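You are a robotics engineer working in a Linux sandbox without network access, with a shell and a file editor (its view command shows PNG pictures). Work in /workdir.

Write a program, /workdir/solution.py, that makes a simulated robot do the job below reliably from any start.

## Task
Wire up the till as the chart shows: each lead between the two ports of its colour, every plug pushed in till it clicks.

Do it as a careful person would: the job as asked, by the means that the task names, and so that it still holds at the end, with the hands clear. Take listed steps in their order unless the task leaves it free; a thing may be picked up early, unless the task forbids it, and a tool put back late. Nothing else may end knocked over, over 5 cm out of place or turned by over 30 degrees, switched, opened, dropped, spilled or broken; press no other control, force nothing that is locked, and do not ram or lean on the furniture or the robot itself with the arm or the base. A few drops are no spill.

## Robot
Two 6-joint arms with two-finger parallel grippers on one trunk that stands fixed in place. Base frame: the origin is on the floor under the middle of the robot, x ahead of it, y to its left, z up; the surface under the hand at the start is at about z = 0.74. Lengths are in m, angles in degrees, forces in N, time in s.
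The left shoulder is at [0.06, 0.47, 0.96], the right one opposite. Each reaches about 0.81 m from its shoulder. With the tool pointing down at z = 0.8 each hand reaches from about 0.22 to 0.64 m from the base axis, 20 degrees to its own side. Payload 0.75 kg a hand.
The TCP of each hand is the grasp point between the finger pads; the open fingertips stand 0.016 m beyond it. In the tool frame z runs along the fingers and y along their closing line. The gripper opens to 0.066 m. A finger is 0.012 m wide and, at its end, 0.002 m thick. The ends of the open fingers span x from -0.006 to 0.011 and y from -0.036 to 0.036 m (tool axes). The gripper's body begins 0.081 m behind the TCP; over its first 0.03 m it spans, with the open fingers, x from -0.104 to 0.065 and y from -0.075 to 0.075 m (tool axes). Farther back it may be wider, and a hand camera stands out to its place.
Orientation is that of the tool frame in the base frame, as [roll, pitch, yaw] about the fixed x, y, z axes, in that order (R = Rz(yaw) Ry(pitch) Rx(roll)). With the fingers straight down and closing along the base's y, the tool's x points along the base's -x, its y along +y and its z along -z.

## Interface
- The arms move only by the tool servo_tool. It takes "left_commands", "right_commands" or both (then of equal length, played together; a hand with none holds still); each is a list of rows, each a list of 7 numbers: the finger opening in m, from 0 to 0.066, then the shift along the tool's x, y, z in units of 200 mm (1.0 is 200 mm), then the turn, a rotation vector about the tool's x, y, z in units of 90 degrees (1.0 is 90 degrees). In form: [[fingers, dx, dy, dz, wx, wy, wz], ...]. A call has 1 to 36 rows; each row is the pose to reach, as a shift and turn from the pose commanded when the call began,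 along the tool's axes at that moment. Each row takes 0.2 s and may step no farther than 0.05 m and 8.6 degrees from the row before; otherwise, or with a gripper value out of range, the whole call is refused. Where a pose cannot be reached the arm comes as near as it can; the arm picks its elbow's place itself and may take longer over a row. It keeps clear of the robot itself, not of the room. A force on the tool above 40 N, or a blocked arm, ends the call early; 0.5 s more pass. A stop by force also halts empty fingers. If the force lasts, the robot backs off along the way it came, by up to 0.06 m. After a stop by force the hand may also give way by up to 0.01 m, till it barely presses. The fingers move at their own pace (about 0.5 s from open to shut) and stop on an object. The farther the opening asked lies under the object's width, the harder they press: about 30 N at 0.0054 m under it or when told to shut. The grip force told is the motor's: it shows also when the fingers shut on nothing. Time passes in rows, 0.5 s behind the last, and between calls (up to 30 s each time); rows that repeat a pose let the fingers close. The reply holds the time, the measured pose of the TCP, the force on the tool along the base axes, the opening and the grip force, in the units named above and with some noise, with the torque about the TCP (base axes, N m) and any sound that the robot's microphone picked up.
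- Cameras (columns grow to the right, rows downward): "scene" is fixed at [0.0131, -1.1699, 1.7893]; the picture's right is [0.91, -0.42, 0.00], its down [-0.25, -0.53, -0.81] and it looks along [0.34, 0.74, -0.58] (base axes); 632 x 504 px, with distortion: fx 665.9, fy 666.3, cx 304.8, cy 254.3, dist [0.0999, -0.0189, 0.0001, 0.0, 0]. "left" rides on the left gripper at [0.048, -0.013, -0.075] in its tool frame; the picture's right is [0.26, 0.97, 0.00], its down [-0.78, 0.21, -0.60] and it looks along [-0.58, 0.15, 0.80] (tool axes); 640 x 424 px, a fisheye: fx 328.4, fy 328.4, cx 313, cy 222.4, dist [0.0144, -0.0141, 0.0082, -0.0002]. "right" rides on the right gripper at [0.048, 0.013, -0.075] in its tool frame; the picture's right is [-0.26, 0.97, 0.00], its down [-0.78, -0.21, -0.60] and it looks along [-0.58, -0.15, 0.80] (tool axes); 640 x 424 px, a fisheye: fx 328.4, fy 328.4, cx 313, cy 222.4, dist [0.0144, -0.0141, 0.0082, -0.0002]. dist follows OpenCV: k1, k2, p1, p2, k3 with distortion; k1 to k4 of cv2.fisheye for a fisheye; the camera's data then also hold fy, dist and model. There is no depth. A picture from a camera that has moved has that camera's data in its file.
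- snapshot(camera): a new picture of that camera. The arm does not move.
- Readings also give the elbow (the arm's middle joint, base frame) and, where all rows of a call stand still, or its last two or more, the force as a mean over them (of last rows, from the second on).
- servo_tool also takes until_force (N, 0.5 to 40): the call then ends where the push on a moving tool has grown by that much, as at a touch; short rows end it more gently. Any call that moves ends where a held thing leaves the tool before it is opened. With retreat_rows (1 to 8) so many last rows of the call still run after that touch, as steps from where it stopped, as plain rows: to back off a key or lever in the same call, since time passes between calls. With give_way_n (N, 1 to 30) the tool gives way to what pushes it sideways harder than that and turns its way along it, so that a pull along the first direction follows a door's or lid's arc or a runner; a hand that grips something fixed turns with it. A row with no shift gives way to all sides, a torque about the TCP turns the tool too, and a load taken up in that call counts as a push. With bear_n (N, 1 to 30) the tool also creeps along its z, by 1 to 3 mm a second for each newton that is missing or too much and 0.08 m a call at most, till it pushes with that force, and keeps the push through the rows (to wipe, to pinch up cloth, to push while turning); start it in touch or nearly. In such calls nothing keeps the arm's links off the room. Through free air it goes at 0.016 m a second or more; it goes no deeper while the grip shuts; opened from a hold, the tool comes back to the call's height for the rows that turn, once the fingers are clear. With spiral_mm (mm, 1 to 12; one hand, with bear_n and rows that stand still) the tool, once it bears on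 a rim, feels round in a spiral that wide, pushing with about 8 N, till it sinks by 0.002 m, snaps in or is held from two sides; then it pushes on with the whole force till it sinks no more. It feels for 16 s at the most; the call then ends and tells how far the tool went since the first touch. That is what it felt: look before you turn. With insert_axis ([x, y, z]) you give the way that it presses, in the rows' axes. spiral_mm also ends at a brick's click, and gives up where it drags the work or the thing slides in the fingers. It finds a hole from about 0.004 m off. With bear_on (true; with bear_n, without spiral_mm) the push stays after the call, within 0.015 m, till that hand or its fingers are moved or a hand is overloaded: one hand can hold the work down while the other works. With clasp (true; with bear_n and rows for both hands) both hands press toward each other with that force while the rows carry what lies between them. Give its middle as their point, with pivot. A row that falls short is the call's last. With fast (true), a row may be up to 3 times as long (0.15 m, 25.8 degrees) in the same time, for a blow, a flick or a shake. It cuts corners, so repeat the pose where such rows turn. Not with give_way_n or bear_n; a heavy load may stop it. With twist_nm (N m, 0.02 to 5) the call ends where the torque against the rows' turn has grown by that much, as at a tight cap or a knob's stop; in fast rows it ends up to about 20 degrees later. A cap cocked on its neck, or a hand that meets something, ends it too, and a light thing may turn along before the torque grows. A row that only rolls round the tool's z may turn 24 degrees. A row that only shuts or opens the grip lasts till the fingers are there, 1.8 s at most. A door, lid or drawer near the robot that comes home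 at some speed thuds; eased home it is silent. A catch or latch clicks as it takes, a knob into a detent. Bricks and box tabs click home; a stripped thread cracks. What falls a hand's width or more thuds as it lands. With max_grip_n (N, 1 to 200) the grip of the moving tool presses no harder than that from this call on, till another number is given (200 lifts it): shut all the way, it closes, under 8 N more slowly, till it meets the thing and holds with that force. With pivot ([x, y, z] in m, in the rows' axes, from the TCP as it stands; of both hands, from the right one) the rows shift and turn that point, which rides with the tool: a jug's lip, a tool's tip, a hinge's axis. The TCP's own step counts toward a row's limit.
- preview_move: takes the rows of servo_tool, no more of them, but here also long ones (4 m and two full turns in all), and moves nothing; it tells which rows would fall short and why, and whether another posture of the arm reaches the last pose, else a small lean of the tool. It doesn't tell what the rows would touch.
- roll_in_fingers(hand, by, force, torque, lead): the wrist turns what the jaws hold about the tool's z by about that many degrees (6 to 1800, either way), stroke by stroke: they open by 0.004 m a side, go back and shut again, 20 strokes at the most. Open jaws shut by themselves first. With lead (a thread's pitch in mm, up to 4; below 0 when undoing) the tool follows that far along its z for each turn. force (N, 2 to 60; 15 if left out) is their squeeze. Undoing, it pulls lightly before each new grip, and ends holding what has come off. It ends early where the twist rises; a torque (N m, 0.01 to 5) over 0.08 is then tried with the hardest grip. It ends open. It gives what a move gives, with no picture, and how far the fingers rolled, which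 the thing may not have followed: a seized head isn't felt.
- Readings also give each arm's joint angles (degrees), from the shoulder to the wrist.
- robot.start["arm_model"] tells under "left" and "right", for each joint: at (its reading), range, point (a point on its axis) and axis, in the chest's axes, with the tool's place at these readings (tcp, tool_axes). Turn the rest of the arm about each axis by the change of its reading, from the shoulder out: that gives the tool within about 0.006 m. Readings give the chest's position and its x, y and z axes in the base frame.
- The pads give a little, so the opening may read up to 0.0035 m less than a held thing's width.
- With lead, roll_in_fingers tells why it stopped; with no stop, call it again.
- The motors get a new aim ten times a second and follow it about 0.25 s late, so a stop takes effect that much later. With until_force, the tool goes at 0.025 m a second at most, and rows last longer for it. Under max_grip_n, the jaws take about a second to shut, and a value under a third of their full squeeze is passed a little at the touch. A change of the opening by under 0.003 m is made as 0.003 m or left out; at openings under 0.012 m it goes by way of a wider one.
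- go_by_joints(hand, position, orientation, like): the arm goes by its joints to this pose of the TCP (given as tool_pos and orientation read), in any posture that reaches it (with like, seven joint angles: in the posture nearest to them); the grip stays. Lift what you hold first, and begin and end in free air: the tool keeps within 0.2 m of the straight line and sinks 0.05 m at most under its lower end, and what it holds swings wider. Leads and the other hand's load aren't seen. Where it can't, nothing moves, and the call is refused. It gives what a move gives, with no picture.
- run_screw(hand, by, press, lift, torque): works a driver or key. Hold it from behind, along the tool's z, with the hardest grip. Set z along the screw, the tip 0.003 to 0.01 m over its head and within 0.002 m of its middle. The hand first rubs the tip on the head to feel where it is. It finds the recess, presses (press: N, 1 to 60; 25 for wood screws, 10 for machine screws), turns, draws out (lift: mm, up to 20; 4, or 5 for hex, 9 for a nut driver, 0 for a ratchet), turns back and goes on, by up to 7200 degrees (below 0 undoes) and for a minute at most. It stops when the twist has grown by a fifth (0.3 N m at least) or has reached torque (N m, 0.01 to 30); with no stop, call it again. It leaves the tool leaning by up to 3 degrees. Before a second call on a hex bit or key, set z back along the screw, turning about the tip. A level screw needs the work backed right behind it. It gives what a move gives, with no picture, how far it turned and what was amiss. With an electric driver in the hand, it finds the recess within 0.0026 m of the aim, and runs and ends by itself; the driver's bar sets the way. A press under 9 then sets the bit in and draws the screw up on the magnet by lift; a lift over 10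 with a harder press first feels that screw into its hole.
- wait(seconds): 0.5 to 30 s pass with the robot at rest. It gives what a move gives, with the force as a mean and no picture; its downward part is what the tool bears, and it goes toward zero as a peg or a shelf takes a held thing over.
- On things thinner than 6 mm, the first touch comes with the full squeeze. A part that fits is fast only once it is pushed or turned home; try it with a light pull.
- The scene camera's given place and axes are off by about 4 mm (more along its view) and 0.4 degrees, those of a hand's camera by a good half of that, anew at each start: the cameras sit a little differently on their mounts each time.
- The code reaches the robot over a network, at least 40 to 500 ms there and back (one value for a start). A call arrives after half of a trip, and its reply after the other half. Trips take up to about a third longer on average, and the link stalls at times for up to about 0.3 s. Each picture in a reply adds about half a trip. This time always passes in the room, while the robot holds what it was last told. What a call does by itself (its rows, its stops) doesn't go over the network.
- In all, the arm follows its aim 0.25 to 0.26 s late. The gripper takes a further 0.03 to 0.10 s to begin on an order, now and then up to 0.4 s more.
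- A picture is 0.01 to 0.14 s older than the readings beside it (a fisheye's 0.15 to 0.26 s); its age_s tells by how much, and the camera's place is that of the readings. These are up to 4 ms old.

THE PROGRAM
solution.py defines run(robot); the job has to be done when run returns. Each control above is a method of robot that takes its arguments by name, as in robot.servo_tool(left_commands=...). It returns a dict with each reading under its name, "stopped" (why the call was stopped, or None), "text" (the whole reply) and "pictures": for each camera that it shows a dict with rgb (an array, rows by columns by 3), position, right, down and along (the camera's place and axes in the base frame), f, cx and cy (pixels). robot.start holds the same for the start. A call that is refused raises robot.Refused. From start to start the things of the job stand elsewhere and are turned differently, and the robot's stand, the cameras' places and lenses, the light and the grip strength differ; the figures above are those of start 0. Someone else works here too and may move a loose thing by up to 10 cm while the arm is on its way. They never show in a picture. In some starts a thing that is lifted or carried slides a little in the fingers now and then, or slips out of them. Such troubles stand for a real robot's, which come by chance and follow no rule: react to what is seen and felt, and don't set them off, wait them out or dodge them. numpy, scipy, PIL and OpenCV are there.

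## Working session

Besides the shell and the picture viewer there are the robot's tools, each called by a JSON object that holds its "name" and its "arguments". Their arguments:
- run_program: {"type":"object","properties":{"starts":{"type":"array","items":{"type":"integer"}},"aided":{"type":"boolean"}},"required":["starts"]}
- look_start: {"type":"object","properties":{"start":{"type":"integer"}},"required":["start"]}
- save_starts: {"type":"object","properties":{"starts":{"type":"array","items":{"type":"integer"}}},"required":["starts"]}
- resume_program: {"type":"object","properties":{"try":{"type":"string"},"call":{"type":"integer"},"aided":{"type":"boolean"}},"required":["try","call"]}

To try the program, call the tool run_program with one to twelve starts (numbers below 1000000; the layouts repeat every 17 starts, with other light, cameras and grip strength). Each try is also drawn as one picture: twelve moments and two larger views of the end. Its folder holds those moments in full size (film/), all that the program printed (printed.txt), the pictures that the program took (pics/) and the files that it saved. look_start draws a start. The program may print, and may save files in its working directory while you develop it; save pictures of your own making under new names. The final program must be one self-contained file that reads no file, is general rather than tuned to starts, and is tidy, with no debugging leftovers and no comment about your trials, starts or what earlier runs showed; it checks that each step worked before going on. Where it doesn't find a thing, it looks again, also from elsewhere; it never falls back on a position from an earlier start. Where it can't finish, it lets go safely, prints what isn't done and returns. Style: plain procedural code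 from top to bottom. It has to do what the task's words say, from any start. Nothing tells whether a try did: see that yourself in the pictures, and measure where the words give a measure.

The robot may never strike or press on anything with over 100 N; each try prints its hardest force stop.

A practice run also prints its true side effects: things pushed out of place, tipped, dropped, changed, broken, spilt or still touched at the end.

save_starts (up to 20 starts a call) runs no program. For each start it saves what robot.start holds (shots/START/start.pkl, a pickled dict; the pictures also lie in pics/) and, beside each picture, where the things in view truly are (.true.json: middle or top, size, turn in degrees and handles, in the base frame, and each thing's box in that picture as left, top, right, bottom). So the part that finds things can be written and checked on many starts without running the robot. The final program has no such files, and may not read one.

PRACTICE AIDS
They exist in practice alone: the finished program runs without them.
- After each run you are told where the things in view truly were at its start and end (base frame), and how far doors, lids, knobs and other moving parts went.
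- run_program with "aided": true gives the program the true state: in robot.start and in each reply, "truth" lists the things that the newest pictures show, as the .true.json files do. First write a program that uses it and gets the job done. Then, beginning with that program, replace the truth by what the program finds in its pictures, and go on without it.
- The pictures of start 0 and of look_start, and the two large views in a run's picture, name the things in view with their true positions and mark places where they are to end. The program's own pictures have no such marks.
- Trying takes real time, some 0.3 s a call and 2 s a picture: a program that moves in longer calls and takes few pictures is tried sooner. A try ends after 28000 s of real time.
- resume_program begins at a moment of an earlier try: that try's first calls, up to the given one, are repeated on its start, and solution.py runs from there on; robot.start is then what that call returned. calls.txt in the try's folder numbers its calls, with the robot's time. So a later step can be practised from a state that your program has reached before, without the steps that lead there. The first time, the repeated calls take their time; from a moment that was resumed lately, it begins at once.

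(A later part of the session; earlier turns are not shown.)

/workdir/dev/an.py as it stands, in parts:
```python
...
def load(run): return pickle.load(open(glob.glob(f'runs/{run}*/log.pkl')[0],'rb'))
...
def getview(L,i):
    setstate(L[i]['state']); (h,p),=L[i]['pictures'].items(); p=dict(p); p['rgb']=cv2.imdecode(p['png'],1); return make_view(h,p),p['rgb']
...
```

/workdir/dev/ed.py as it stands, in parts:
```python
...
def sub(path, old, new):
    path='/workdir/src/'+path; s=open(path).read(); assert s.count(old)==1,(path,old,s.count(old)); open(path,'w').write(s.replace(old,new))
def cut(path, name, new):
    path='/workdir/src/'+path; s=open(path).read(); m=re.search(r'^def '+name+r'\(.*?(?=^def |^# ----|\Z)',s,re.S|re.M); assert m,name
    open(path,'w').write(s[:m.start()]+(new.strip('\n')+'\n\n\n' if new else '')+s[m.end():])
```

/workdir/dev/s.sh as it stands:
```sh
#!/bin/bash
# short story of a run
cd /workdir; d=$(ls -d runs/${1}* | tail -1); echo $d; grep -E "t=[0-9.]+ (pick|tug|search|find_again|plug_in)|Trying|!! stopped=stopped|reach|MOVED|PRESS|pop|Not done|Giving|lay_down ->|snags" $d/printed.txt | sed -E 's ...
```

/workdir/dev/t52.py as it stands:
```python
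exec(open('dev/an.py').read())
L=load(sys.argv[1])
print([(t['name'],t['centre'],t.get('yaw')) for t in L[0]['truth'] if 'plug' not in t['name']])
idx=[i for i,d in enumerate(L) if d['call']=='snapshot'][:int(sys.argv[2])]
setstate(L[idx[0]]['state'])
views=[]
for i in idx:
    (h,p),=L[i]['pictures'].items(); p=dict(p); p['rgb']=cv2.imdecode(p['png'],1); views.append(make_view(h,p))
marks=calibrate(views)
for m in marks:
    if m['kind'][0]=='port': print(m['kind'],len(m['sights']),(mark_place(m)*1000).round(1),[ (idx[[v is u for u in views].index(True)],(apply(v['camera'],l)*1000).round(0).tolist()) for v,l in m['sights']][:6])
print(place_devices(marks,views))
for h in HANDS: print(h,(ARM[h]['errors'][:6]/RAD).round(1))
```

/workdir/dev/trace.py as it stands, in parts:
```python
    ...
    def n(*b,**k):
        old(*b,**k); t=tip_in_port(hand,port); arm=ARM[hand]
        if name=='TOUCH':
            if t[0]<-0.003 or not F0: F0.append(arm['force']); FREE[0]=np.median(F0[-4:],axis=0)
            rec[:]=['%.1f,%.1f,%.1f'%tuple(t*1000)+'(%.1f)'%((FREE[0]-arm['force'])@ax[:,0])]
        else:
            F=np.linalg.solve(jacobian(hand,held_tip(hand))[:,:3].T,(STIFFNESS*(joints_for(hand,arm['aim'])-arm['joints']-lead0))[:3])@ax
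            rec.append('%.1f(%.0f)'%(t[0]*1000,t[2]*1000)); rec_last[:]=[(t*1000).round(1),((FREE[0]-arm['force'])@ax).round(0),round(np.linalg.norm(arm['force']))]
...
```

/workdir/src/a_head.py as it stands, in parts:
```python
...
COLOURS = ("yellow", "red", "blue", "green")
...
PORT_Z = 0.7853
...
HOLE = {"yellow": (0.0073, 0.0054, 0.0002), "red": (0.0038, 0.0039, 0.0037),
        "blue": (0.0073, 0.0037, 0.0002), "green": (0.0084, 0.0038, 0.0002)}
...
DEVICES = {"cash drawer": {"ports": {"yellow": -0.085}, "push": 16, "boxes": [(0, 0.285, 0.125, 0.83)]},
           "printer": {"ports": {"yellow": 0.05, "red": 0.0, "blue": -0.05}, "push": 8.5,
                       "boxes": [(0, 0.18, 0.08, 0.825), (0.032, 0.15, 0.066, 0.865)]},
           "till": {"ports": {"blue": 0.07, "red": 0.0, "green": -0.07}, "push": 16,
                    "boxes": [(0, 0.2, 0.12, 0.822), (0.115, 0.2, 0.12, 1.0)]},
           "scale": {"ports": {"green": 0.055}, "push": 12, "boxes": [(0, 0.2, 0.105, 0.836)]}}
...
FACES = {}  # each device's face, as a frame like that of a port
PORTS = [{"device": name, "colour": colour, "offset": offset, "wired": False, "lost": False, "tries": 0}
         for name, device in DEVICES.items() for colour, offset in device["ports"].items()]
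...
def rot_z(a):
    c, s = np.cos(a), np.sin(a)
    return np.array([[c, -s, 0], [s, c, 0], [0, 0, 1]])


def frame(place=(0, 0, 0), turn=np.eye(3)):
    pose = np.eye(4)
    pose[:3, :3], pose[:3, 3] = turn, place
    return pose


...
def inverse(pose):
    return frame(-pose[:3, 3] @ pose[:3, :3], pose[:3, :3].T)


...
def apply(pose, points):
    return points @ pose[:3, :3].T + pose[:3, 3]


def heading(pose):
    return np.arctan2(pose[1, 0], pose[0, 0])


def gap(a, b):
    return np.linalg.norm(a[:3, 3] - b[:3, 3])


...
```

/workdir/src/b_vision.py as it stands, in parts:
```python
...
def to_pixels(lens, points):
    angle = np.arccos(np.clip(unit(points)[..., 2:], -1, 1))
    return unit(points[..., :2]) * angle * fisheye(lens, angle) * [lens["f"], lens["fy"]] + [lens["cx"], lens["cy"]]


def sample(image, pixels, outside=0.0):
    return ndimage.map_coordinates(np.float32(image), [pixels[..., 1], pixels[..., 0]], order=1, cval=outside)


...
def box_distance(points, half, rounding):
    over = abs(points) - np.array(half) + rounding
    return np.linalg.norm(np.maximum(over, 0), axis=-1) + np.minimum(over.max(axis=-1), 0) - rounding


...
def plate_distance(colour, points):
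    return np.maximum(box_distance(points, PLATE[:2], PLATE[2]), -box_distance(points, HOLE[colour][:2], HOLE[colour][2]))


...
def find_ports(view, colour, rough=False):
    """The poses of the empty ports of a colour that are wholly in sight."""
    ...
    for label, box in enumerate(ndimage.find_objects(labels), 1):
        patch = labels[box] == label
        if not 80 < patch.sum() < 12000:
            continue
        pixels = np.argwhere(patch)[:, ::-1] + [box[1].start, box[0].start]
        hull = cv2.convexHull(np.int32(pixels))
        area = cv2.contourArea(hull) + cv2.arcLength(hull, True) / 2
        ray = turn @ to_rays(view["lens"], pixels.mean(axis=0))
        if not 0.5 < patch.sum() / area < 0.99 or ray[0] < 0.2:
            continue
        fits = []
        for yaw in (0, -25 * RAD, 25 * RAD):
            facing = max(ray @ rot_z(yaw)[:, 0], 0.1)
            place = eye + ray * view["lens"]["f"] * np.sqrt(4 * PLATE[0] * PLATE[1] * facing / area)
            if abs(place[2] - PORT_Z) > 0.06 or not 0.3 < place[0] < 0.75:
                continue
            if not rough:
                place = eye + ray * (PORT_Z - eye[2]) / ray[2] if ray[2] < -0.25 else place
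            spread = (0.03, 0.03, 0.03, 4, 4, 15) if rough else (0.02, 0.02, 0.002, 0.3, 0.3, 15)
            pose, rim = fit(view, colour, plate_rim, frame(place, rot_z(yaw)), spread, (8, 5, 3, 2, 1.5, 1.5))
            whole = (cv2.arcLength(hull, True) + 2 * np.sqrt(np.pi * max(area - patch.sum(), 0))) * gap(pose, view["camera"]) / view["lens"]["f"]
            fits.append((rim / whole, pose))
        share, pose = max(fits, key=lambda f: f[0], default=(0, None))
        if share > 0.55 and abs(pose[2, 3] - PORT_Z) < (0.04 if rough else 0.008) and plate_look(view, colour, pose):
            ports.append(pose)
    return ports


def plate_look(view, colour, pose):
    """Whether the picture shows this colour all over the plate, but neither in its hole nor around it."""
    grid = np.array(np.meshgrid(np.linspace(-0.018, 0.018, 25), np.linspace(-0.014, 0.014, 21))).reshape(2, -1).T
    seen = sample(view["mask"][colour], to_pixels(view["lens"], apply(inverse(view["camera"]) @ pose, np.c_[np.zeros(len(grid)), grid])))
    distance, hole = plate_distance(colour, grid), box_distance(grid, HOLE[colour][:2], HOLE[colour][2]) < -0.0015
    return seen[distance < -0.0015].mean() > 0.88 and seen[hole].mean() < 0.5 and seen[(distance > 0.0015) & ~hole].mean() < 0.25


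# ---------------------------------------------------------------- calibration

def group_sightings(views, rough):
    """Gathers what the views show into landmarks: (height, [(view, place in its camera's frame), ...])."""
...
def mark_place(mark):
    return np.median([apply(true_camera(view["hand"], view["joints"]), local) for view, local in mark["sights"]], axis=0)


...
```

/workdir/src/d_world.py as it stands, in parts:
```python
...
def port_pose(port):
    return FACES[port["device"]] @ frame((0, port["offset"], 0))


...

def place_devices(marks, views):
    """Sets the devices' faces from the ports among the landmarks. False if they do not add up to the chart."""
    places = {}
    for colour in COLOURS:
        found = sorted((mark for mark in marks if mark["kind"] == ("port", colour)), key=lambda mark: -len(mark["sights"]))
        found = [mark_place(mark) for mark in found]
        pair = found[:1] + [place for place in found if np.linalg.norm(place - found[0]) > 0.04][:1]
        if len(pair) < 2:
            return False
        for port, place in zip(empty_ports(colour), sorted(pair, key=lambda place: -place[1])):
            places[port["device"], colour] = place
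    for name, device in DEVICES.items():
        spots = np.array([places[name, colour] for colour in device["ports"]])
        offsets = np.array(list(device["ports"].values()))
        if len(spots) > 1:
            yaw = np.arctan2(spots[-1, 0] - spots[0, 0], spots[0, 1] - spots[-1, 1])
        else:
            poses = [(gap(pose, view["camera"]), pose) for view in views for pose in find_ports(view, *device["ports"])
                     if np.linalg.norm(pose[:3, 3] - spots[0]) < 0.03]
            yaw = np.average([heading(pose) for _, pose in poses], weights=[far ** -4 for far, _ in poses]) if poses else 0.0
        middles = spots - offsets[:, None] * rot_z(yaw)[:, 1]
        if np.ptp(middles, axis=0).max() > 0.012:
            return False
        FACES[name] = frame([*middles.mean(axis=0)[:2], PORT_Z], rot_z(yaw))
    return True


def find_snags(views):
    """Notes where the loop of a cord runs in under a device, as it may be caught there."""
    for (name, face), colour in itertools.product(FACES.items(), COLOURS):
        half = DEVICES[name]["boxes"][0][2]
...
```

View /workdir/out/a.png

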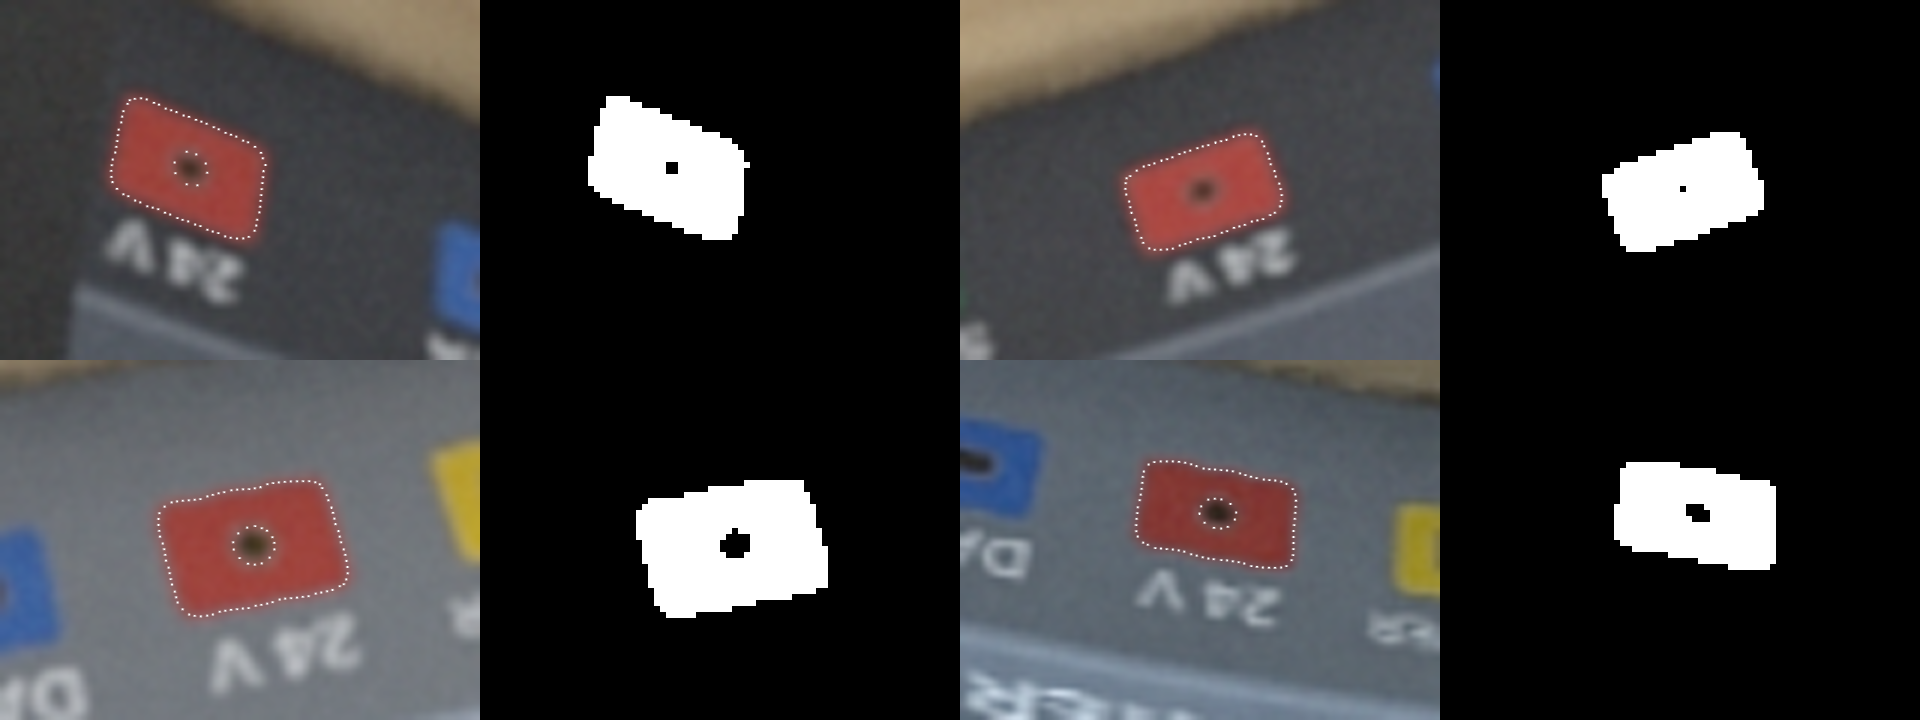

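```bash
cd /workdir; cat > /tmp/ed3.py <<'EOF'
exec(open('/workdir/dev/ed.py').read())
sub('b_vision.py','if not 0.5 < patch.sum() / area < 0.99 or ray[0] < 0.2:','if patch.sum() < 0.5 * area or ray[0] < 0.2:')
cut('b_vision.py','plate_look','''
def plate_look(view, colour, pose):
    """Whether the picture shows this colour all over the plate, faintly at most in its hole, and not around it."""
    grid = np.array(np.meshgrid(np.linspace(-0.018, 0.018, 25), np.linspace(-0.014, 0.014, 21))).reshape(2, -1).T
    pixels = to_pixels(view["lens"], apply(inverse(view["camera"]) @ pose, np.c_[np.zeros(len(grid)), grid]))
    seen = sample(view["mask"][colour], pixels)
    strength = seen * sample(view["sat"] * view["value"], pixels)
    distance, hole = plate_distance(colour, grid), box_distance(grid, HOLE[colour][:2], HOLE[colour][2]) < -0.0015
    plate, around = distance < -0.0015, (distance > 0.0015) & ~hole
    return seen[plate].mean() > 0.88 and strength[hole].mean() < 0.65 * strength[plate].mean() and seen[around].mean() < 0.25
''')
cut('d_world.py','place_devices','''
def place_devices(marks, views):
    """Sets each device's face from the ports among the landmarks that lie as on the chart. False if one cannot be placed."""
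    spots = {}
    for colour in COLOURS:
        found = sorted((mark for mark in marks if mark["kind"] == ("port", colour)), key=lambda mark: -len(mark["sights"]))
        found = [mark_place(mark) for mark in found]
        spots[colour] = found[:1] + [place for place in found if np.linalg.norm(place - found[0]) > 0.04][:1]
    for name in ("printer", "till"):
        offsets, fits = DEVICES[name]["ports"], []
        for left, right in itertools.combinations(offsets, 2):
            for a, b in itertools.product(spots[left], spots[right]):
                yaw = np.arctan2(b[0] - a[0], a[1] - b[1])
                if abs(np.linalg.norm(a - b) - offsets[left] + offsets[right]) < 0.008 and abs(yaw) < 0.6:
                    middle = (a + b - (offsets[left] + offsets[right]) * rot_z(yaw)[:, 1]) / 2
                    fits.append((offsets[left] - offsets[right], frame([*middle[:2], PORT_Z], rot_z(yaw))))
        if not fits:
            return False
        FACES[name] = max(fits, key=lambda f: f[0])[1]
    for name, colour, neighbour in (("cash drawer", "yellow", "printer"), ("scale", "green", "till")):
        taken = apply(FACES[neighbour], np.array([0, DEVICES[neighbour]["ports"][colour], 0]))
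        spot = next((place for place in spots[colour] if np.linalg.norm(place - taken) > 0.04), None)
        if spot is None:
            return False
        poses = [(gap(pose, view["camera"]), pose) for view in views for pose in find_ports(view, colour)
                 if np.linalg.norm(pose[:3, 3] - spot) < 0.03]
        yaw = np.average([heading(pose) for _, pose in poses], weights=[far ** -4 for far, _ in poses]) if poses else 0.0
        FACES[name] = frame([*spot[:2], PORT_Z], rot_z(yaw)) @ frame((0, -DEVICES[name]["ports"][colour], 0))
    return True
''')
EOF
python /tmp/ed3.py; python dev/t52.py 045_start15 12 | cut -c1-100
cat > dev/t57.py <<'EOF'
exec(open('dev/an.py').read())
new=find_ports
G={}
for f in sorted(glob.glob('/workdir/src_bak_045/[a-b]_*.py')): exec(open(f).read(),G)
old=G['find_ports']
for run in sys.argv[1:]:
    L=load(run); n=[0,0]
    for i,d in enumerate(L):
        if d['call']!='snapshot' or not d['state']['FACES'] or len(d['state']['FACES'])<4: continue
        v,rgb=getview(L,i)
        for c in COLOURS:
            for k,f in enumerate((old,new)):
                for pose in f(v,c):
                    port=min((p for p in PORTS if p['colour']==c),key=lambda p:gap(port_pose(p),pose)); n[k]+=1
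                    if port['wired'] or gap(port_pose(port),pose)>0.015: print(run,i,('old','new')[k],c,port['device'],'wired' if port['wired'] else '',round(gap(port_pose(port),pose),3),'far',round(gap(pose,v['camera']),2))
    print(run,n,flush=True)
EOF
(python dev/t57.py 045_start2 045_start7 045_start9 045_start10 045_start11 > /tmp/a.txt &  python dev/t57.py 045_start12 045_start13 045_start14 045_start16 > /tmp/b.txt; wait); cat /tmp/a.txt /tmp/b.txt
```

```text
[('yellow lead', [0.449, 0.211, 0.743], None), ('red lead', [0.276, 0.165, 0.743], None), ('blue lea
('port', 'yellow') 7 [546.2  91.1 784.4] [(3, [546.0, 91.0, 784.0]), (16, [546.0, 91.0, 784.0]), (5,
('port', 'red') 6 [546.4  40.9 784.2] [(3, [547.0, 41.0, 784.0]), (5, [547.0, 41.0, 784.0]), (16, [5
('port', 'red') 4 [ 587.8 -193.3  785.5] [(3, [588.0, -194.0, 785.0]), (9, [588.0, -193.0, 785.0]), 
('port', 'blue') 6 [546.4  -9.5 784.2] [(3, [547.0, -9.0, 784.0]), (16, [546.0, -10.0, 784.0]), (18,
('port', 'blue') 7 [ 583.  -123.4  785.7] [(3, [583.0, -123.0, 786.0]), (13, [583.0, -123.0, 786.0])
('port', 'green') 5 [ 591.  -263.2  786.1] [(3, [591.0, -263.0, 786.0]), (13, [591.0, -263.0, 786.0]
('port', 'green') 3 [ 579.7 -383.8  782. ] [(9, [580.0, -384.0, 781.0]), (11, [581.0, -385.0, 782.0]
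('port', 'yellow') 4 [546.5 178.8 784.9] [(16, [546.0, 179.0, 785.0]), (20, [546.0, 179.0, 785.0]), 
True
left [-0.3  0.1 -0.5  1.1 -1.1  0. ]
right [-1.2  0.1  0.   2.8 -0.7  1.3]
045_start2 101 old green till  0.027 far 0.32
045_start2 101 new green till  0.027 far 0.32
045_start2 [146, 147]
045_start7 89 new red till  0.025 far 0.41
045_start7 89 old green till  0.06 far 0.51
045_start7 89 new green till  0.06 far 0.51
045_start7 95 new red till  0.034 far 0.42
045_start7 95 old green till  0.021 far 0.43
045_start7 95 new green till  0.021 far 0.43
045_start7 169 old red printer  0.025 far 0.26
045_start7 169 new red printer  0.025 far 0.26
045_start7 [58, 64]
045_start9 252 old red till  0.034 far 0.26
045_start9 252 new red till  0.034 far 0.26
045_start9 [54, 55]
045_start10 113 old yellow printer  0.063 far 0.51
045_start10 113 new yellow printer  0.063 far 0.51
045_start10 113 new red printer  0.031 far 0.43
045_start10 113 old blue printer  0.015 far 0.38
045_start10 113 new blue printer  0.015 far 0.38
045_start10 117 old yellow printer  0.041 far 0.47
045_start10 117 new yellow printer  0.041 far 0.47
045_start10 123 old green scale  0.026 far 0.37
045_start10 123 new green scale  0.026 far 0.37
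045_start10 125 old green scale  0.027 far 0.36
045_start10 125 new green scale  0.027 far 0.36
045_start10 257 old blue printer  0.023 far 0.39
045_start10 257 new blue printer  0.023 far 0.39
045_start10 274 old green scale  0.053 far 0.49
045_start10 274 new green scale  0.053 far 0.49
045_start10 [109, 112]
045_start11 86 old yellow cash drawer  0.021 far 0.51
045_start11 86 new yellow cash drawer  0.021 far 0.51
045_start11 90 old blue printer  0.029 far 0.38
045_start11 90 new blue printer  0.029 far 0.38
045_start11 [76, 79]
045_start12 68 old blue till  0.027 far 0.37
045_start12 68 old blue printer  0.02 far 0.44
045_start12 68 new blue till  0.027 far 0.37
045_start12 68 new blue printer  0.02 far 0.44
045_start12 107 new red till  0.032 far 0.4
045_start12 144 new red till  0.021 far 0.39
045_start12 [62, 65]
045_start13 148 new red printer  0.035 far 0.41
045_start13 148 old blue printer  0.024 far 0.35
045_start13 148 new blue printer  0.024 far 0.35
045_start13 153 old blue printer  0.015 far 0.33
045_start13 153 new blue printer  0.015 far 0.33
045_start13 220 old blue printer  0.034 far 0.39
045_start13 220 new blue printer  0.034 far 0.39
045_start13 223 new red printer  0.019 far 0.4
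045_start13 227 new red printer  0.017 far 0.39
045_start13 229 new red printer  0.021 far 0.4
045_start13 234 old blue printer  0.033 far 0.39
045_start13 234 new blue printer  0.033 far 0.39
045_start13 244 old blue printer  0.018 far 0.32
045_start13 244 new blue printer  0.018 far 0.32
045_start13 337 old blue printer  0.02 far 0.4
045_start13 337 new blue printer  0.02 far 0.4
045_start13 350 old blue printer  0.024 far 0.4
045_start13 350 new blue printer  0.024 far 0.4
045_start13 352 old blue printer  0.024 far 0.4
045_start13 352 new blue printer  0.024 far 0.4
045_start13 413 old blue printer  0.029 far 0.42
045_start13 413 new blue printer  0.029 far 0.42
045_start13 [93, 97]
045_start14 30 old blue till  0.016 far 0.3
045_start14 30 new blue till  0.016 far 0.3
045_start14 70 new red till  0.035 far 0.41
045_start14 70 old green till  0.028 far 0.41
045_start14 70 new green till  0.028 far 0.41
045_start14 74 new red till  0.023 far 0.39
045_start14 76 new red till  0.018 far 0.35
045_start14 177 old red till  0.016 far 0.22
045_start14 177 new red till  0.016 far 0.22
045_start14 [80, 84]
045_start16 29 old yellow printer  0.031 far 0.36
045_start16 29 new yellow printer  0.031 far 0.36
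045_start16 31 new red printer  0.027 far 0.34
045_start16 44 new yellow printer  0.025 far 0.49
045_start16 87 old yellow cash drawer  0.018 far 0.13
045_start16 87 new yellow cash drawer  0.018 far 0.13
045_start16 103 old yellow cash drawer  0.019 far 0.14
045_start16 103 new yellow cash drawer  0.019 far 0.14
045_start16 105 old yellow cash drawer  0.02 far 0.24
045_start16 105 new yellow cash drawer  0.02 far 0.24
045_start16 125 old yellow cash drawer  0.02 far 0.16
045_start16 125 new yellow cash drawer  0.02 far 0.16
045_start16 128 old yellow cash drawer  0.019 far 0.14
045_start16 128 new yellow cash drawer  0.019 far 0.14
045_start16 128 old blue printer  0.019 far 0.31
045_start16 128 old blue till  0.028 far 0.34
045_start16 128 new blue printer  0.019 far 0.31
045_start16 128 new blue till  0.028 far 0.34
045_start16 130 old blue till  0.038 far 0.37
045_start16 130 new blue till  0.038 far 0.37
045_start16 138 old yellow cash drawer  0.019 far 0.12
045_start16 138 new yellow cash drawer  0.019 far 0.12
045_start16 167 old yellow cash drawer  0.02 far 0.2
045_start16 167 new yellow cash drawer  0.02 far 0.2
045_start16 192 old yellow cash drawer  0.019 far 0.25
045_start16 192 new yellow cash drawer  0.019 far 0.25
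045_start16 495 old blue printer  0.015 far 0.18
045_start16 495 new blue printer  0.015 far 0.18
045_start16 701 old blue printer  0.031 far 0.44
045_start16 701 new blue printer  0.031 far 0.44
045_start16 [101, 107]
```

```bash
cd /workdir; dev/s.sh 045_start2 0 900 130
```

```text
runs/045_start2
[26] find_snags -> {}
[26] pick yellow [374.8 -28.2 748.8] [-1.9 -0.8 -66.8] left t25 l10 a-4 s14 -> cash drawer 0.7
[36] plug_in left cash drawer yellow room 21
[60] PRESS cash drawer yellow left 8.0(3.0) 10.1(5.0) 10.8(5.0) 11.5(5.0) 12.8(5.0) 15.2(5.0) [15.2 1. -0.9] [4. 1. -1.] 12 => Tru
[66] pick blue [203.1 -171. 746.6] [-0.1 -0.3 131.2] right t35 l10 a-9 s8 -> printer 1.9
[77] plug_in right printer blue room 8
[100] PRESS printer blue right 1.9(3.0) 3.5(5.0) 6.5(5.0) 8.8(5.0) 12.0(5.0) 14.8(5.0) 16.7(5.0) [16.7 -4.9 -8.8] [4. -1. 4.] 25 =
[106] search yellow
[109] pick green [388. -167.6 744.8] [-1.2 -2.8 53.8] right t15 l-10 a-4 s14 -> scale 0.9
[120] plug_in right scale green room 7
[139] PRESS scale green right 2.0(3.0) 3.8(5.0) 6.5(5.0) 8.4(5.0) [8.4 -0.3 -0.3] [5. -1. 2.] 13 => True
[145] pick red [216.4 107.8 746.2] [-0.4 -0.5 -125.5] left t25 l-10 a-4 s14 -> printer 0.7
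  X the red plug is not where it was.
[148] pick red [185.2 119.3 750.5] [-1. 1.2 -85. ] left t10 l-44 a-4 s8 -> None 6.7
 [157] !! stopped=stopped in row 3 (left hand): the held thing left the tool; the commanded pose is now the measured one heard=Non
  X the left arm was held up.
[160] search yellow
[164] pick green [337.1 -126.2 746.4] [3. 3.6 49. ] right t15 l0 a3 s14 -> till 0.7
  X the green plug is not where it was.
[167] pick green [315.1 -159.8 746.7] [-1.8 6. 33. ] right t10 l0 a-4 s14 -> till 0.3
[177] plug_in right till green room 23
[197] PRESS till green right 4.1(3.0) 5.6(5.0) 7.7(5.0) 9.3(5.0) [9.3 -0.3 -0.4] [-0. -5. -1.] 9 => True
[203] pick red [183.4 119.1 748.8] [-0.9 1. -84.5] left t15 l38 REV a-4 s8 -> None 7.5
 [212] !! stopped=stopped in row 3 (left hand): the held thing left the tool; the commanded pose is now the measured one heard=Non
  X the left arm was held up.
[215] pick red [183. 115.7 748.8] [-0.2 -0.3 -83.9] left t0 l-38 a3 s8 -> None 7.8
 [222] !! stopped=stopped in row 2 (left hand): the held thing left the tool; the commanded pose is now the measured one heard=Non
  X the left arm was held up.
[225] pick red [181.8 118. 749.1] [-0.4 1.4 -86.1] left t15 l-44 a3 s8 -> None 8.2
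  X the fingers did not shut on the red lead alone.
[236] search yellow
[240] pick yellow [318.5 17.1 746.6] [2.4 1.8 -61.4] left t20 l10 a9 s14 -> None 5.2
  X the fingers did not shut on the yellow lead alone.
[256] search blue
[258] pick yellow [322.7 16.7 748.1] [-2.2 -0.4 -59.1] left t20 l10 a-4 s14 -> printer 1.3
[276] lay_down -> ['yellow [351.1 85.4 747.9] [-0.9 0.9 -38.6]', 'red [176.9 117.6 748.9] [-0.6 1. -89.6]', 'blue SIDE [335.6 -65.
[276] pick yellow [351.1 85.4 747.9] [-0.9 0.9 -38.6] left t20 l0 a-4 s14 -> printer 0.1
[288] plug_in left printer yellow room 21
[310] PRESS printer yellow left 7.4(3.0) 9.8(5.0) 12.2(5.0) 14.8(5.0) [14.8 1.2 -0.5] [0. 6. -4.] 10 => True
[316] pick blue SIDE [335.6 -65.7 749.7] [76.8 -0.2 -16. ] right t0 l0 a9 s14 -> None 4.4
[335] lay_down -> ['red [176.9 117.6 748.9] [-0.6 1. -89.6]', 'blue SIDE [342.8 -91.9 747.3] [90.9 -1.9 -36.4]']
[335] pick blue SIDE [342.8 -91.9 747.3] [90.9 -1.9 -36.4] right t0 l0 a-4 s14 -> None 3.5
[352] lay_down -> ['red [176.9 117.6 748.9] [-0.6 1. -89.6]', 'blue SIDE [311.9 -33.6 748.1] [86.6 -0.4 -8. ]']
[352] pick blue SIDE [311.9 -33.6 748.1] [86.6 -0.4 -8. ] left t0 l0 a-4 s14 -> None 3.5
[371] lay_down -> ['red [245.9 105.7 749.4] [-0.3 1. -84.1]', 'red [176.9 117.6 748.9] [-0.6 1. -89.6]', 'blue SIDE [284.8 -93.6 7
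[371] pick red [245.9 105.7 749.4] [-0.3 1. -84.1] left t10 l-10 a-4 s14 -> printer 1.2
[381] plug_in left printer red room 26
[401] PRESS printer red left 6.0(3.0) 9.6(5.0) 11.8(5.0) [11.8 0.4 -0.6] [-1. 7. -4.] 10 => True
[407] pick blue SIDE [284.8 -93.6 748.4] [89.9 -0.1 -44.6] right t0 l0 a-4 s14 -> None 3.5
  X the blue plug is not where it was.
[410] pick blue SIDE [277.6 -63. 748.7] [90. -1.5 -52.2] right t0 l0 a-4 s14 -> None 3.5
[428] lay_down -> ['red [182.1 109.3 749.8] [-0.3 2.5 -93.9]', 'blue SIDE [269.5 -131.2 748.4] [90.1 -0.3 -55. ]']
[428] pick blue SIDE [269.5 -131.2 748.4] [90.1 -0.3 -55. ] right t0 l0 a-4 s14 -> None 3.5
[445] lay_down -> ['red [182.1 109.3 749.8] [-0.3 2.5 -93.9]', 'blue SIDE [309.5 6.3 748.1] [87.6 0.7 3. ]']
[445] pick blue SIDE [309.5 6.3 748.1] [87.6 0.7 3. ] right t0 l0 a-4 s14 -> None 3.5
[464] lay_down -> ['red [182.1 109.3 749.8] [-0.3 2.5 -93.9]', 'blue SIDE [332.6 -114.1 748.3] [93. -0.2 -31.5]']
[464] pick blue SIDE [332.6 -114.1 748.3] [93. -0.2 -31.5] right t0 l0 a-4 s14 -> None 4.0
[481] lay_down -> ['red [182.1 109.3 749.8] [-0.3 2.5 -93.9]']
[481] tug red
  X the red cord is not where it was.
[484] pick red [179.9 64.3 747.2] [0.1 0.6 -87.8] left t15 l-44 a-4 s8 -> None 6.8
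  X the fingers did not shut on the red lead alone.
[496] pick red [177.2 66.1 749.1] [0.6 1.9 -91.5] left t10 l-44 a-9 s8 -> None 8.2
 [503] !! stopped=stopped in row 1 (left hand): the force on the tool passed its limit at 40 N (the readings are from after the st
  X the left arm was held up.
[506] pick red [176.1 65.2 748.2] [-0.4 1.4 -90.7] left t-10 l44 REV a-4 s8 -> None 8.4
  X the left hand cannot take the red plug well.
[509] tug red
[526] lay_down -> []
  X the red lead had to be moved first.
[526] search blue
[528] pick blue [338.1 -112.5 747. ] [-0.2 -1. 31.4] right t20 l0 a-4 s14 -> till 0.7
[547] lay_down -> ['blue SIDE [270.1 -36.5 749.7] [81. -0. 29.3]']
[547] search red
[558] pick blue SIDE [269.4 -35.4 748.9] [83.9 0.4 30.8] left t0 l0 a-4 s14 -> None 3.5
[575] lay_down -> ['red [161.3 -6. 749.5] [1.4 1.7 -125.2]', 'blue SIDE [269.6 -127.4 749.3] [84.4 0.9 -17.5]']
[575] pick blue SIDE [269.6 -127.4 749.3] [84.4 0.9 -17.5] right t0 l0 a-4 s14 -> None 3.5
[596] lay_down -> ['red [161.3 -6. 749.5] [1.4 1.7 -125.2]', 'blue SIDE [312.7 -133.8 748.1] [80.7 0.2 9.7]']
[596] pick blue SIDE [312.7 -133.8 748.1] [80.7 0.2 9.7] right t0 l0 a-4 s14 -> None 3.5
[613] lay_down -> ['red [161.3 -6. 749.5] [1.4 1.7 -125.2]', 'blue SIDE [355.9 -132.9 748.2] [81.8 0.6 28.3]']
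[613] pick blue SIDE [355.9 -132.9 748.2] [81.8 0.6 28.3] right t0 l0 a-4 s14 -> None 3.5
[632] lay_down -> ['red [161.3 -6. 749.5] [1.4 1.7 -125.2]', 'blue SIDE [337.8 -92.2 748.1] [81.4 0.6 31.3]']
[632] pick red [161.3 -6. 749.5] [1.4 1.7 -125.2] left t40 l-38 a-22 s8 -> None 17.9
  X the left hand cannot take the red plug well.
[637] tug red
  X the red cord is not where it was.
[640] pick red [162.8 -4.5 748.7] [-1.7 1. -120. ] left t30 l-44 a-22 s8 -> None 11.5
  X the red plug is not where it was.
[645] search red
[659] pick blue SIDE [338. -91.4 749.3] [87.6 -0.5 33.9] right t0 l0 a-4 s14 -> None 3.5
[678] lay_down -> ['red [160.7 -2.7 748.2] [1.2 0.7 -120. ]', 'blue SIDE [357.2 -172. 748.9] [80.3 0.6 25.8]']
[678] pick blue SIDE [357.2 -172. 748.9] [80.3 0.6 25.8] right t10 l0 a-9 s14 -> None 4.0
[695] lay_down -> ['red [160.7 -2.7 748.2] [1.2 0.7 -120. ]', 'blue SIDE [352. -47.4 748.4] [82. 0.8 41.6]']
[695] pick blue SIDE [352. -47.4 748.4] [82. 0.8 41.6] right t0 l0 a-4 s14 -> None 3.5
[714] lay_down -> ['red [160.7 -2.7 748.2] [1.2 0.7 -120. ]', 'blue SIDE [308.9 -32. 749. ] [84.9 1.3 13.2]']
[714] pick blue SIDE [308.9 -32. 749. ] [84.9 1.3 13.2] left t0 l0 a-4 s14 -> None 3.5
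[732] lay_down -> ['red [160.7 -2.7 748.2] [1.2 0.7 -120. ]', 'blue SIDE [289.7 -88. 749.2] [86.8 0.6 -0.5]']
[732] pick blue SIDE [289.7 -88. 749.2] [86.8 0.6 -0.5] left t10 l-10 a-4 s14 -> None 4.6
[749] lay_down -> ['red [160.7 -2.7 748.2] [1.2 0.7 -120. ]', 'blue SIDE [309.2 -124.5 749.4] [86.6 0.1 -12.8]']
Not done: the blue port of the till has no plug.
Not done: the red port of the till has no plug.
```

```bash
cd /workdir; cat dev/v.py dev/t41.py; dev/s.sh 045_start10 0 900 130
```

```text
# view logged pictures: dev/v.py RUN i j k ...
exec(open('dev/an.py').read())
L=load(sys.argv[1]); ims=[]
for i in map(int,sys.argv[2:]):
    while not L[i]['pictures']: i+=1
    v,rgb=getview(L,i); rgb=np.uint8(255*(rgb/255.)**0.75)
    im=draw(v,rgb,[p for ps in LOOSE.values() for p in ps],[port_pose(p) for p in PORTS if p['device'] in FACES and apply(inverse(v['camera']),port_pose(p)[:3,3])[2]>0.02])
    cv2.putText(im,f'{i} {v["hand"]}',(5,20),0,0.7,(255,255,255),2); ims.append(im)
sheet(ims,c=min(len(ims),2 if len(ims)<=4 else 3))
exec(open('dev/an.py').read())
def dump(run,a,b):
    L=load(run); setstate(L[a]['state'])
    for i in range(a,b+1):
        d=L[i]
        if d['call']!='servo_tool': print(i,d['call']); continue
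        h=list(d['kw'])[0].split('_')[0]; T=read_pose(d,h); rows=np.array(d['kw'][h+'_commands'])
        aim0=d['state']['ARM'][h]['aim']; aim1=aim0@twist_frame(np.r_[rows[-1,1:4]*0.2,rows[-1,4:]*np.pi/2])
        print(i,h,len(rows),'rows o',rows[-1,0],pp(T),'q',(joints_for(h,T)/RAD).round(1),'aimq',(joints_for(h,aim1)/RAD).round(1),'F',d[h+'_ft_force'],[l[:230] for l in d['text'].split('\n') if 'reach' in l or 'stopped' in l or 'commanded' in l])
dump(sys.argv[1],int(sys.argv[2]),int(sys.argv[3]))
runs/045_start10
[44] find_snags -> {'yellow': [(array([0.4949, 0.0966, 0.742 ]), np.float64(0.16649917719573307))]}
[44] pick yellow [445.5 -105.7 746.9] [0.2 -2.2 -118.7] right t10 l0 REV a-4 s14 -> None 4.1
[63] lay_down -> ['yellow [402.1 -83.3 745.6] [-6.7 -0.7 -118. ]', 'red [287.7 -13.8 746. ] [-0.3 2. -122.2]', 'red [327.2 -39.4 7
[63] pick yellow [402.1 -83.3 745.6] [-6.7 -0.7 -118. ] left t25 l10 a-4 s14 -> cash drawer 1.4
[75] plug_in left cash drawer yellow room 20
[100] PRESS cash drawer yellow left 7.4(3.0) 9.5(5.0) 10.3(5.0) 10.6(5.0) 11.1(6.3) 11.8(6.3) 13.9(6.3) 15.9(5.8) [15.9 -1.1 -0.7]
[106] pick yellow [381.5 -34.6 746.8] [-1.3 4.7 -110.4] left t40 l0 a-4 s14 -> printer 0.5
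  X the yellow plug is not where it was.
[108] pick blue [328.8 -303.3 741.7] [-3.7 -7.8 71.5] right t25 l0 a-4 s14 -> till 0.0
[119] plug_in right till blue room 20
[141] PRESS till blue right 4.4(3.0) 5.8(5.0) 6.2(5.0) 8.4(6.3) 9.7(5.8) [9.7 -0.3 -0.9] [-0. -6. -1.] 10 => True
[147] pick yellow [380. 18.2 746.7] [-0.8 0.4 -98.5] left t40 l10 a3 s8 -> printer 4.8
  X the yellow plug is not where it was.
[150] search yellow
[152] pick red [286. -16.9 745.5] [0.5 0.1 -119.9] right t10 l20 a-4 s8 -> till 2.0
[163] plug_in right till red room 26
[183] PRESS till red right 5.1(3.0) 9.3(5.0) 11.2(5.0) [11.2 0.3 -0.1] [-1. -3. -3.] 11 => True
[189] pick red [327.8 -39.1 745.6] [0. 1.2 -120. ] right t10 l-20 a-4 s8 -> printer 3.0
  X the red plug is not where it was.
[191] search red
[193] pick red [315.5 56. 745.2] [-0.5 0.9 156.5] right t10 l0 a3 s14 -> printer 2.8
[206] plug_in right printer red room 11
[229] PRESS printer red right 7.1(3.0) 9.6(5.0) 11.7(5.0) [11.7 0.6 -1.6] [-19. -26. -5.] 14 => True
[235] search blue
[241] pick blue SIDE [279.4 -241.9 747.9] [75.6 -7.2 53.4] right t0 l0 a9 s8 -> None 4.9
  X the fingers did not shut on the blue lead alone.
[257] pick green SIDE [346. -222.1 748.4] [91.8 -2.4 49.2] right t0 l0 a-4 s14 -> None 3.5
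[274] lay_down -> ['yellow [380. 18.7 747. ] [1.7 1.4 -97.1]', 'blue [281.4 -215.1 746.4] [-6.8 -2.1 -108.4]', 'green SIDE [397.5 
[274] pick green SIDE [397.5 -207. 749. ] [92.5 0.2 50.5] right t15 l0 a-4 s14 -> None 3.8
[292] lay_down -> ['yellow [380. 18.7 747. ] [1.7 1.4 -97.1]', 'blue [281.4 -215.1 746.4] [-6.8 -2.1 -108.4]', 'green SIDE [398.1 
[292] pick green SIDE [398.1 -164.3 749.1] [91.5 0.6 62.9] right t0 l0 a-4 s14 -> None 3.5
[309] lay_down -> ['yellow [380. 18.7 747. ] [1.7 1.4 -97.1]', 'blue [281.4 -215.1 746.4] [-6.8 -2.1 -108.4]', 'green [377.2 -128.
[309] pick green [377.2 -128. 749.7] [-18.1 -2.2 79.2] right t20 l0 a-4 s14 -> scale 0.1
[327] lay_down -> ['yellow [380. 18.7 747. ] [1.7 1.4 -97.1]', 'blue [281.4 -215.1 746.4] [-6.8 -2.1 -108.4]', 'green [389.5 -94.1
[327] pick yellow [380. 18.7 747. ] [1.7 1.4 -97.1] left t35 l0 a-4 s14 -> printer 0.8
[348] lay_down -> ['yellow [360.9 81.9 749. ] [24.6 -1. -21.7]', 'blue [281.4 -215.1 746.4] [-6.8 -2.1 -108.4]', 'green [389.5 -94
[348] pick green [389.5 -94.1 745.2] [-0.4 -0.5 83.7] right t20 l0 a-4 s14 -> scale 0.1
[360] plug_in right scale green room 12
[381] PRESS scale green right 0.7(3.0) 1.6(5.0) 2.3(5.0) 2.8(5.0) 3.4(6.0) 3.8(6.0) 4.8(7.0) 5.7(7.0) 6.7(7.0) [6.7 0.3 0.1] [2. -
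[387] pick yellow [360.9 81.9 749. ] [24.6 -1. -21.7] left t35 l0 a-4 s14 -> printer 0.6
[406] lay_down -> ['yellow [384.6 137.6 749.3] [12.3 -3.1 3.7]', 'blue [281.4 -215.1 746.4] [-6.8 -2.1 -108.4]', 'green SIDE [278.
[406] pick green SIDE [278.7 -181.8 748.2] [88.3 -0.2 71.4] right t0 l0 a9 s14 -> None 4.4
  X the green plug is not where it was.
[409] pick blue [282.2 -178.9 744.2] [-8.3 -2.3 103.6] right t25 l0 a-4 s8 -> printer 1.0
[419] plug_in right printer blue room 22
[440] PRESS printer blue right 3.2(3.0) 5.4(5.0) 7.4(5.0) 9.4(5.0) [9.4 -1.2 -1.3] [-1. -7. 1.] 10 => True
[446] search green
[450] pick green [260.5 -134.1 744.8] [0.2 2.2 98.3] right t20 l0 a-4 s14 -> till 0.5
  X the fingers did not shut on the green lead alone.
[465] pick yellow [384.6 137.6 749.3] [12.3 -3.1 3.7] left t40 l0 a3 s14 -> printer 1.0
[476] plug_in left printer yellow room 3
[494] PRESS printer yellow left 3.1(3.0) 5.4(5.0) 7.8(5.0) 10.2(5.0) [10.2 -0.3 0.7] [3. 3. -1.] 17 => True
[500] pick green [264.2 -132.2 743.7] [-2.1 0. 101.8] right t15 l10 a3 s14 -> till 1.9
  X the fingers did not shut on the green lead alone.
[517] pick green [267.6 -131.6 743.8] [0.2 1.6 100.9] right t10 l0 a3 s14 -> till 2.6
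  X the fingers did not shut on the green lead alone.
[532] pick green [272.2 -132.1 744.5] [-1.7 2.5 101.1] right t25 l20 a3 s8 -> till 4.0
  X the fingers did not shut on the green lead alone.
[547] tug green
[563] lay_down -> ['green [418.8 -247.8 744. ] [6. -2.7 17.3]']
  X the green lead had to be moved first.
[563] pick green [418.8 -247.8 744. ] [6. -2.7 17.3] right t20 l-10 a-4 s14 -> till 0.8
  X the right hand cannot take the green plug well.
[565] pick green [419.7 -251.5 744.5] [-6.6 -1.4 17.2] right t20 l44 a-9 s8 -> None 7.2
  X the fingers did not shut on the green lead alone.
[583] pick green [418.2 -247. 745.3] [0.1 1.4 18.2] right t25 l-10 a-4 s14 -> till 2.2
  X the fingers did not shut on the green lead alone.
[598] pick green [419.3 -242.8 744.8] [-1.4 2.9 18.3] right t20 l0 a3 s8 -> till 2.0
  X the fingers did not shut on the green lead alone.
[613] tug green
  X the fingers did not shut on the green lead alone.
[626] tug green
  X the fingers did not shut on the green lead alone.
[639] tug green
  X the fingers did not shut on the green lead alone.
[654] pick green [425.9 -260.5 746.2] [0.4 10. -6.7] right t30 l0 a3 s8 -> till 2.2
[672] lay_down -> ['green [421.1 -288.2 747.9] [-0.3 3.9 -21.7]']
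[672] pick green [421.1 -288.2 747.9] [-0.3 3.9 -21.7] right t20 l0 a-4 s14 -> till 0.1
[682] plug_in right till green room 2
[700] PRESS till green right 3.8(3.0) 6.4(5.0) 8.7(5.0) [8.7 -0.7 -0.6] [-4. -4. -0.] 7 => True
```

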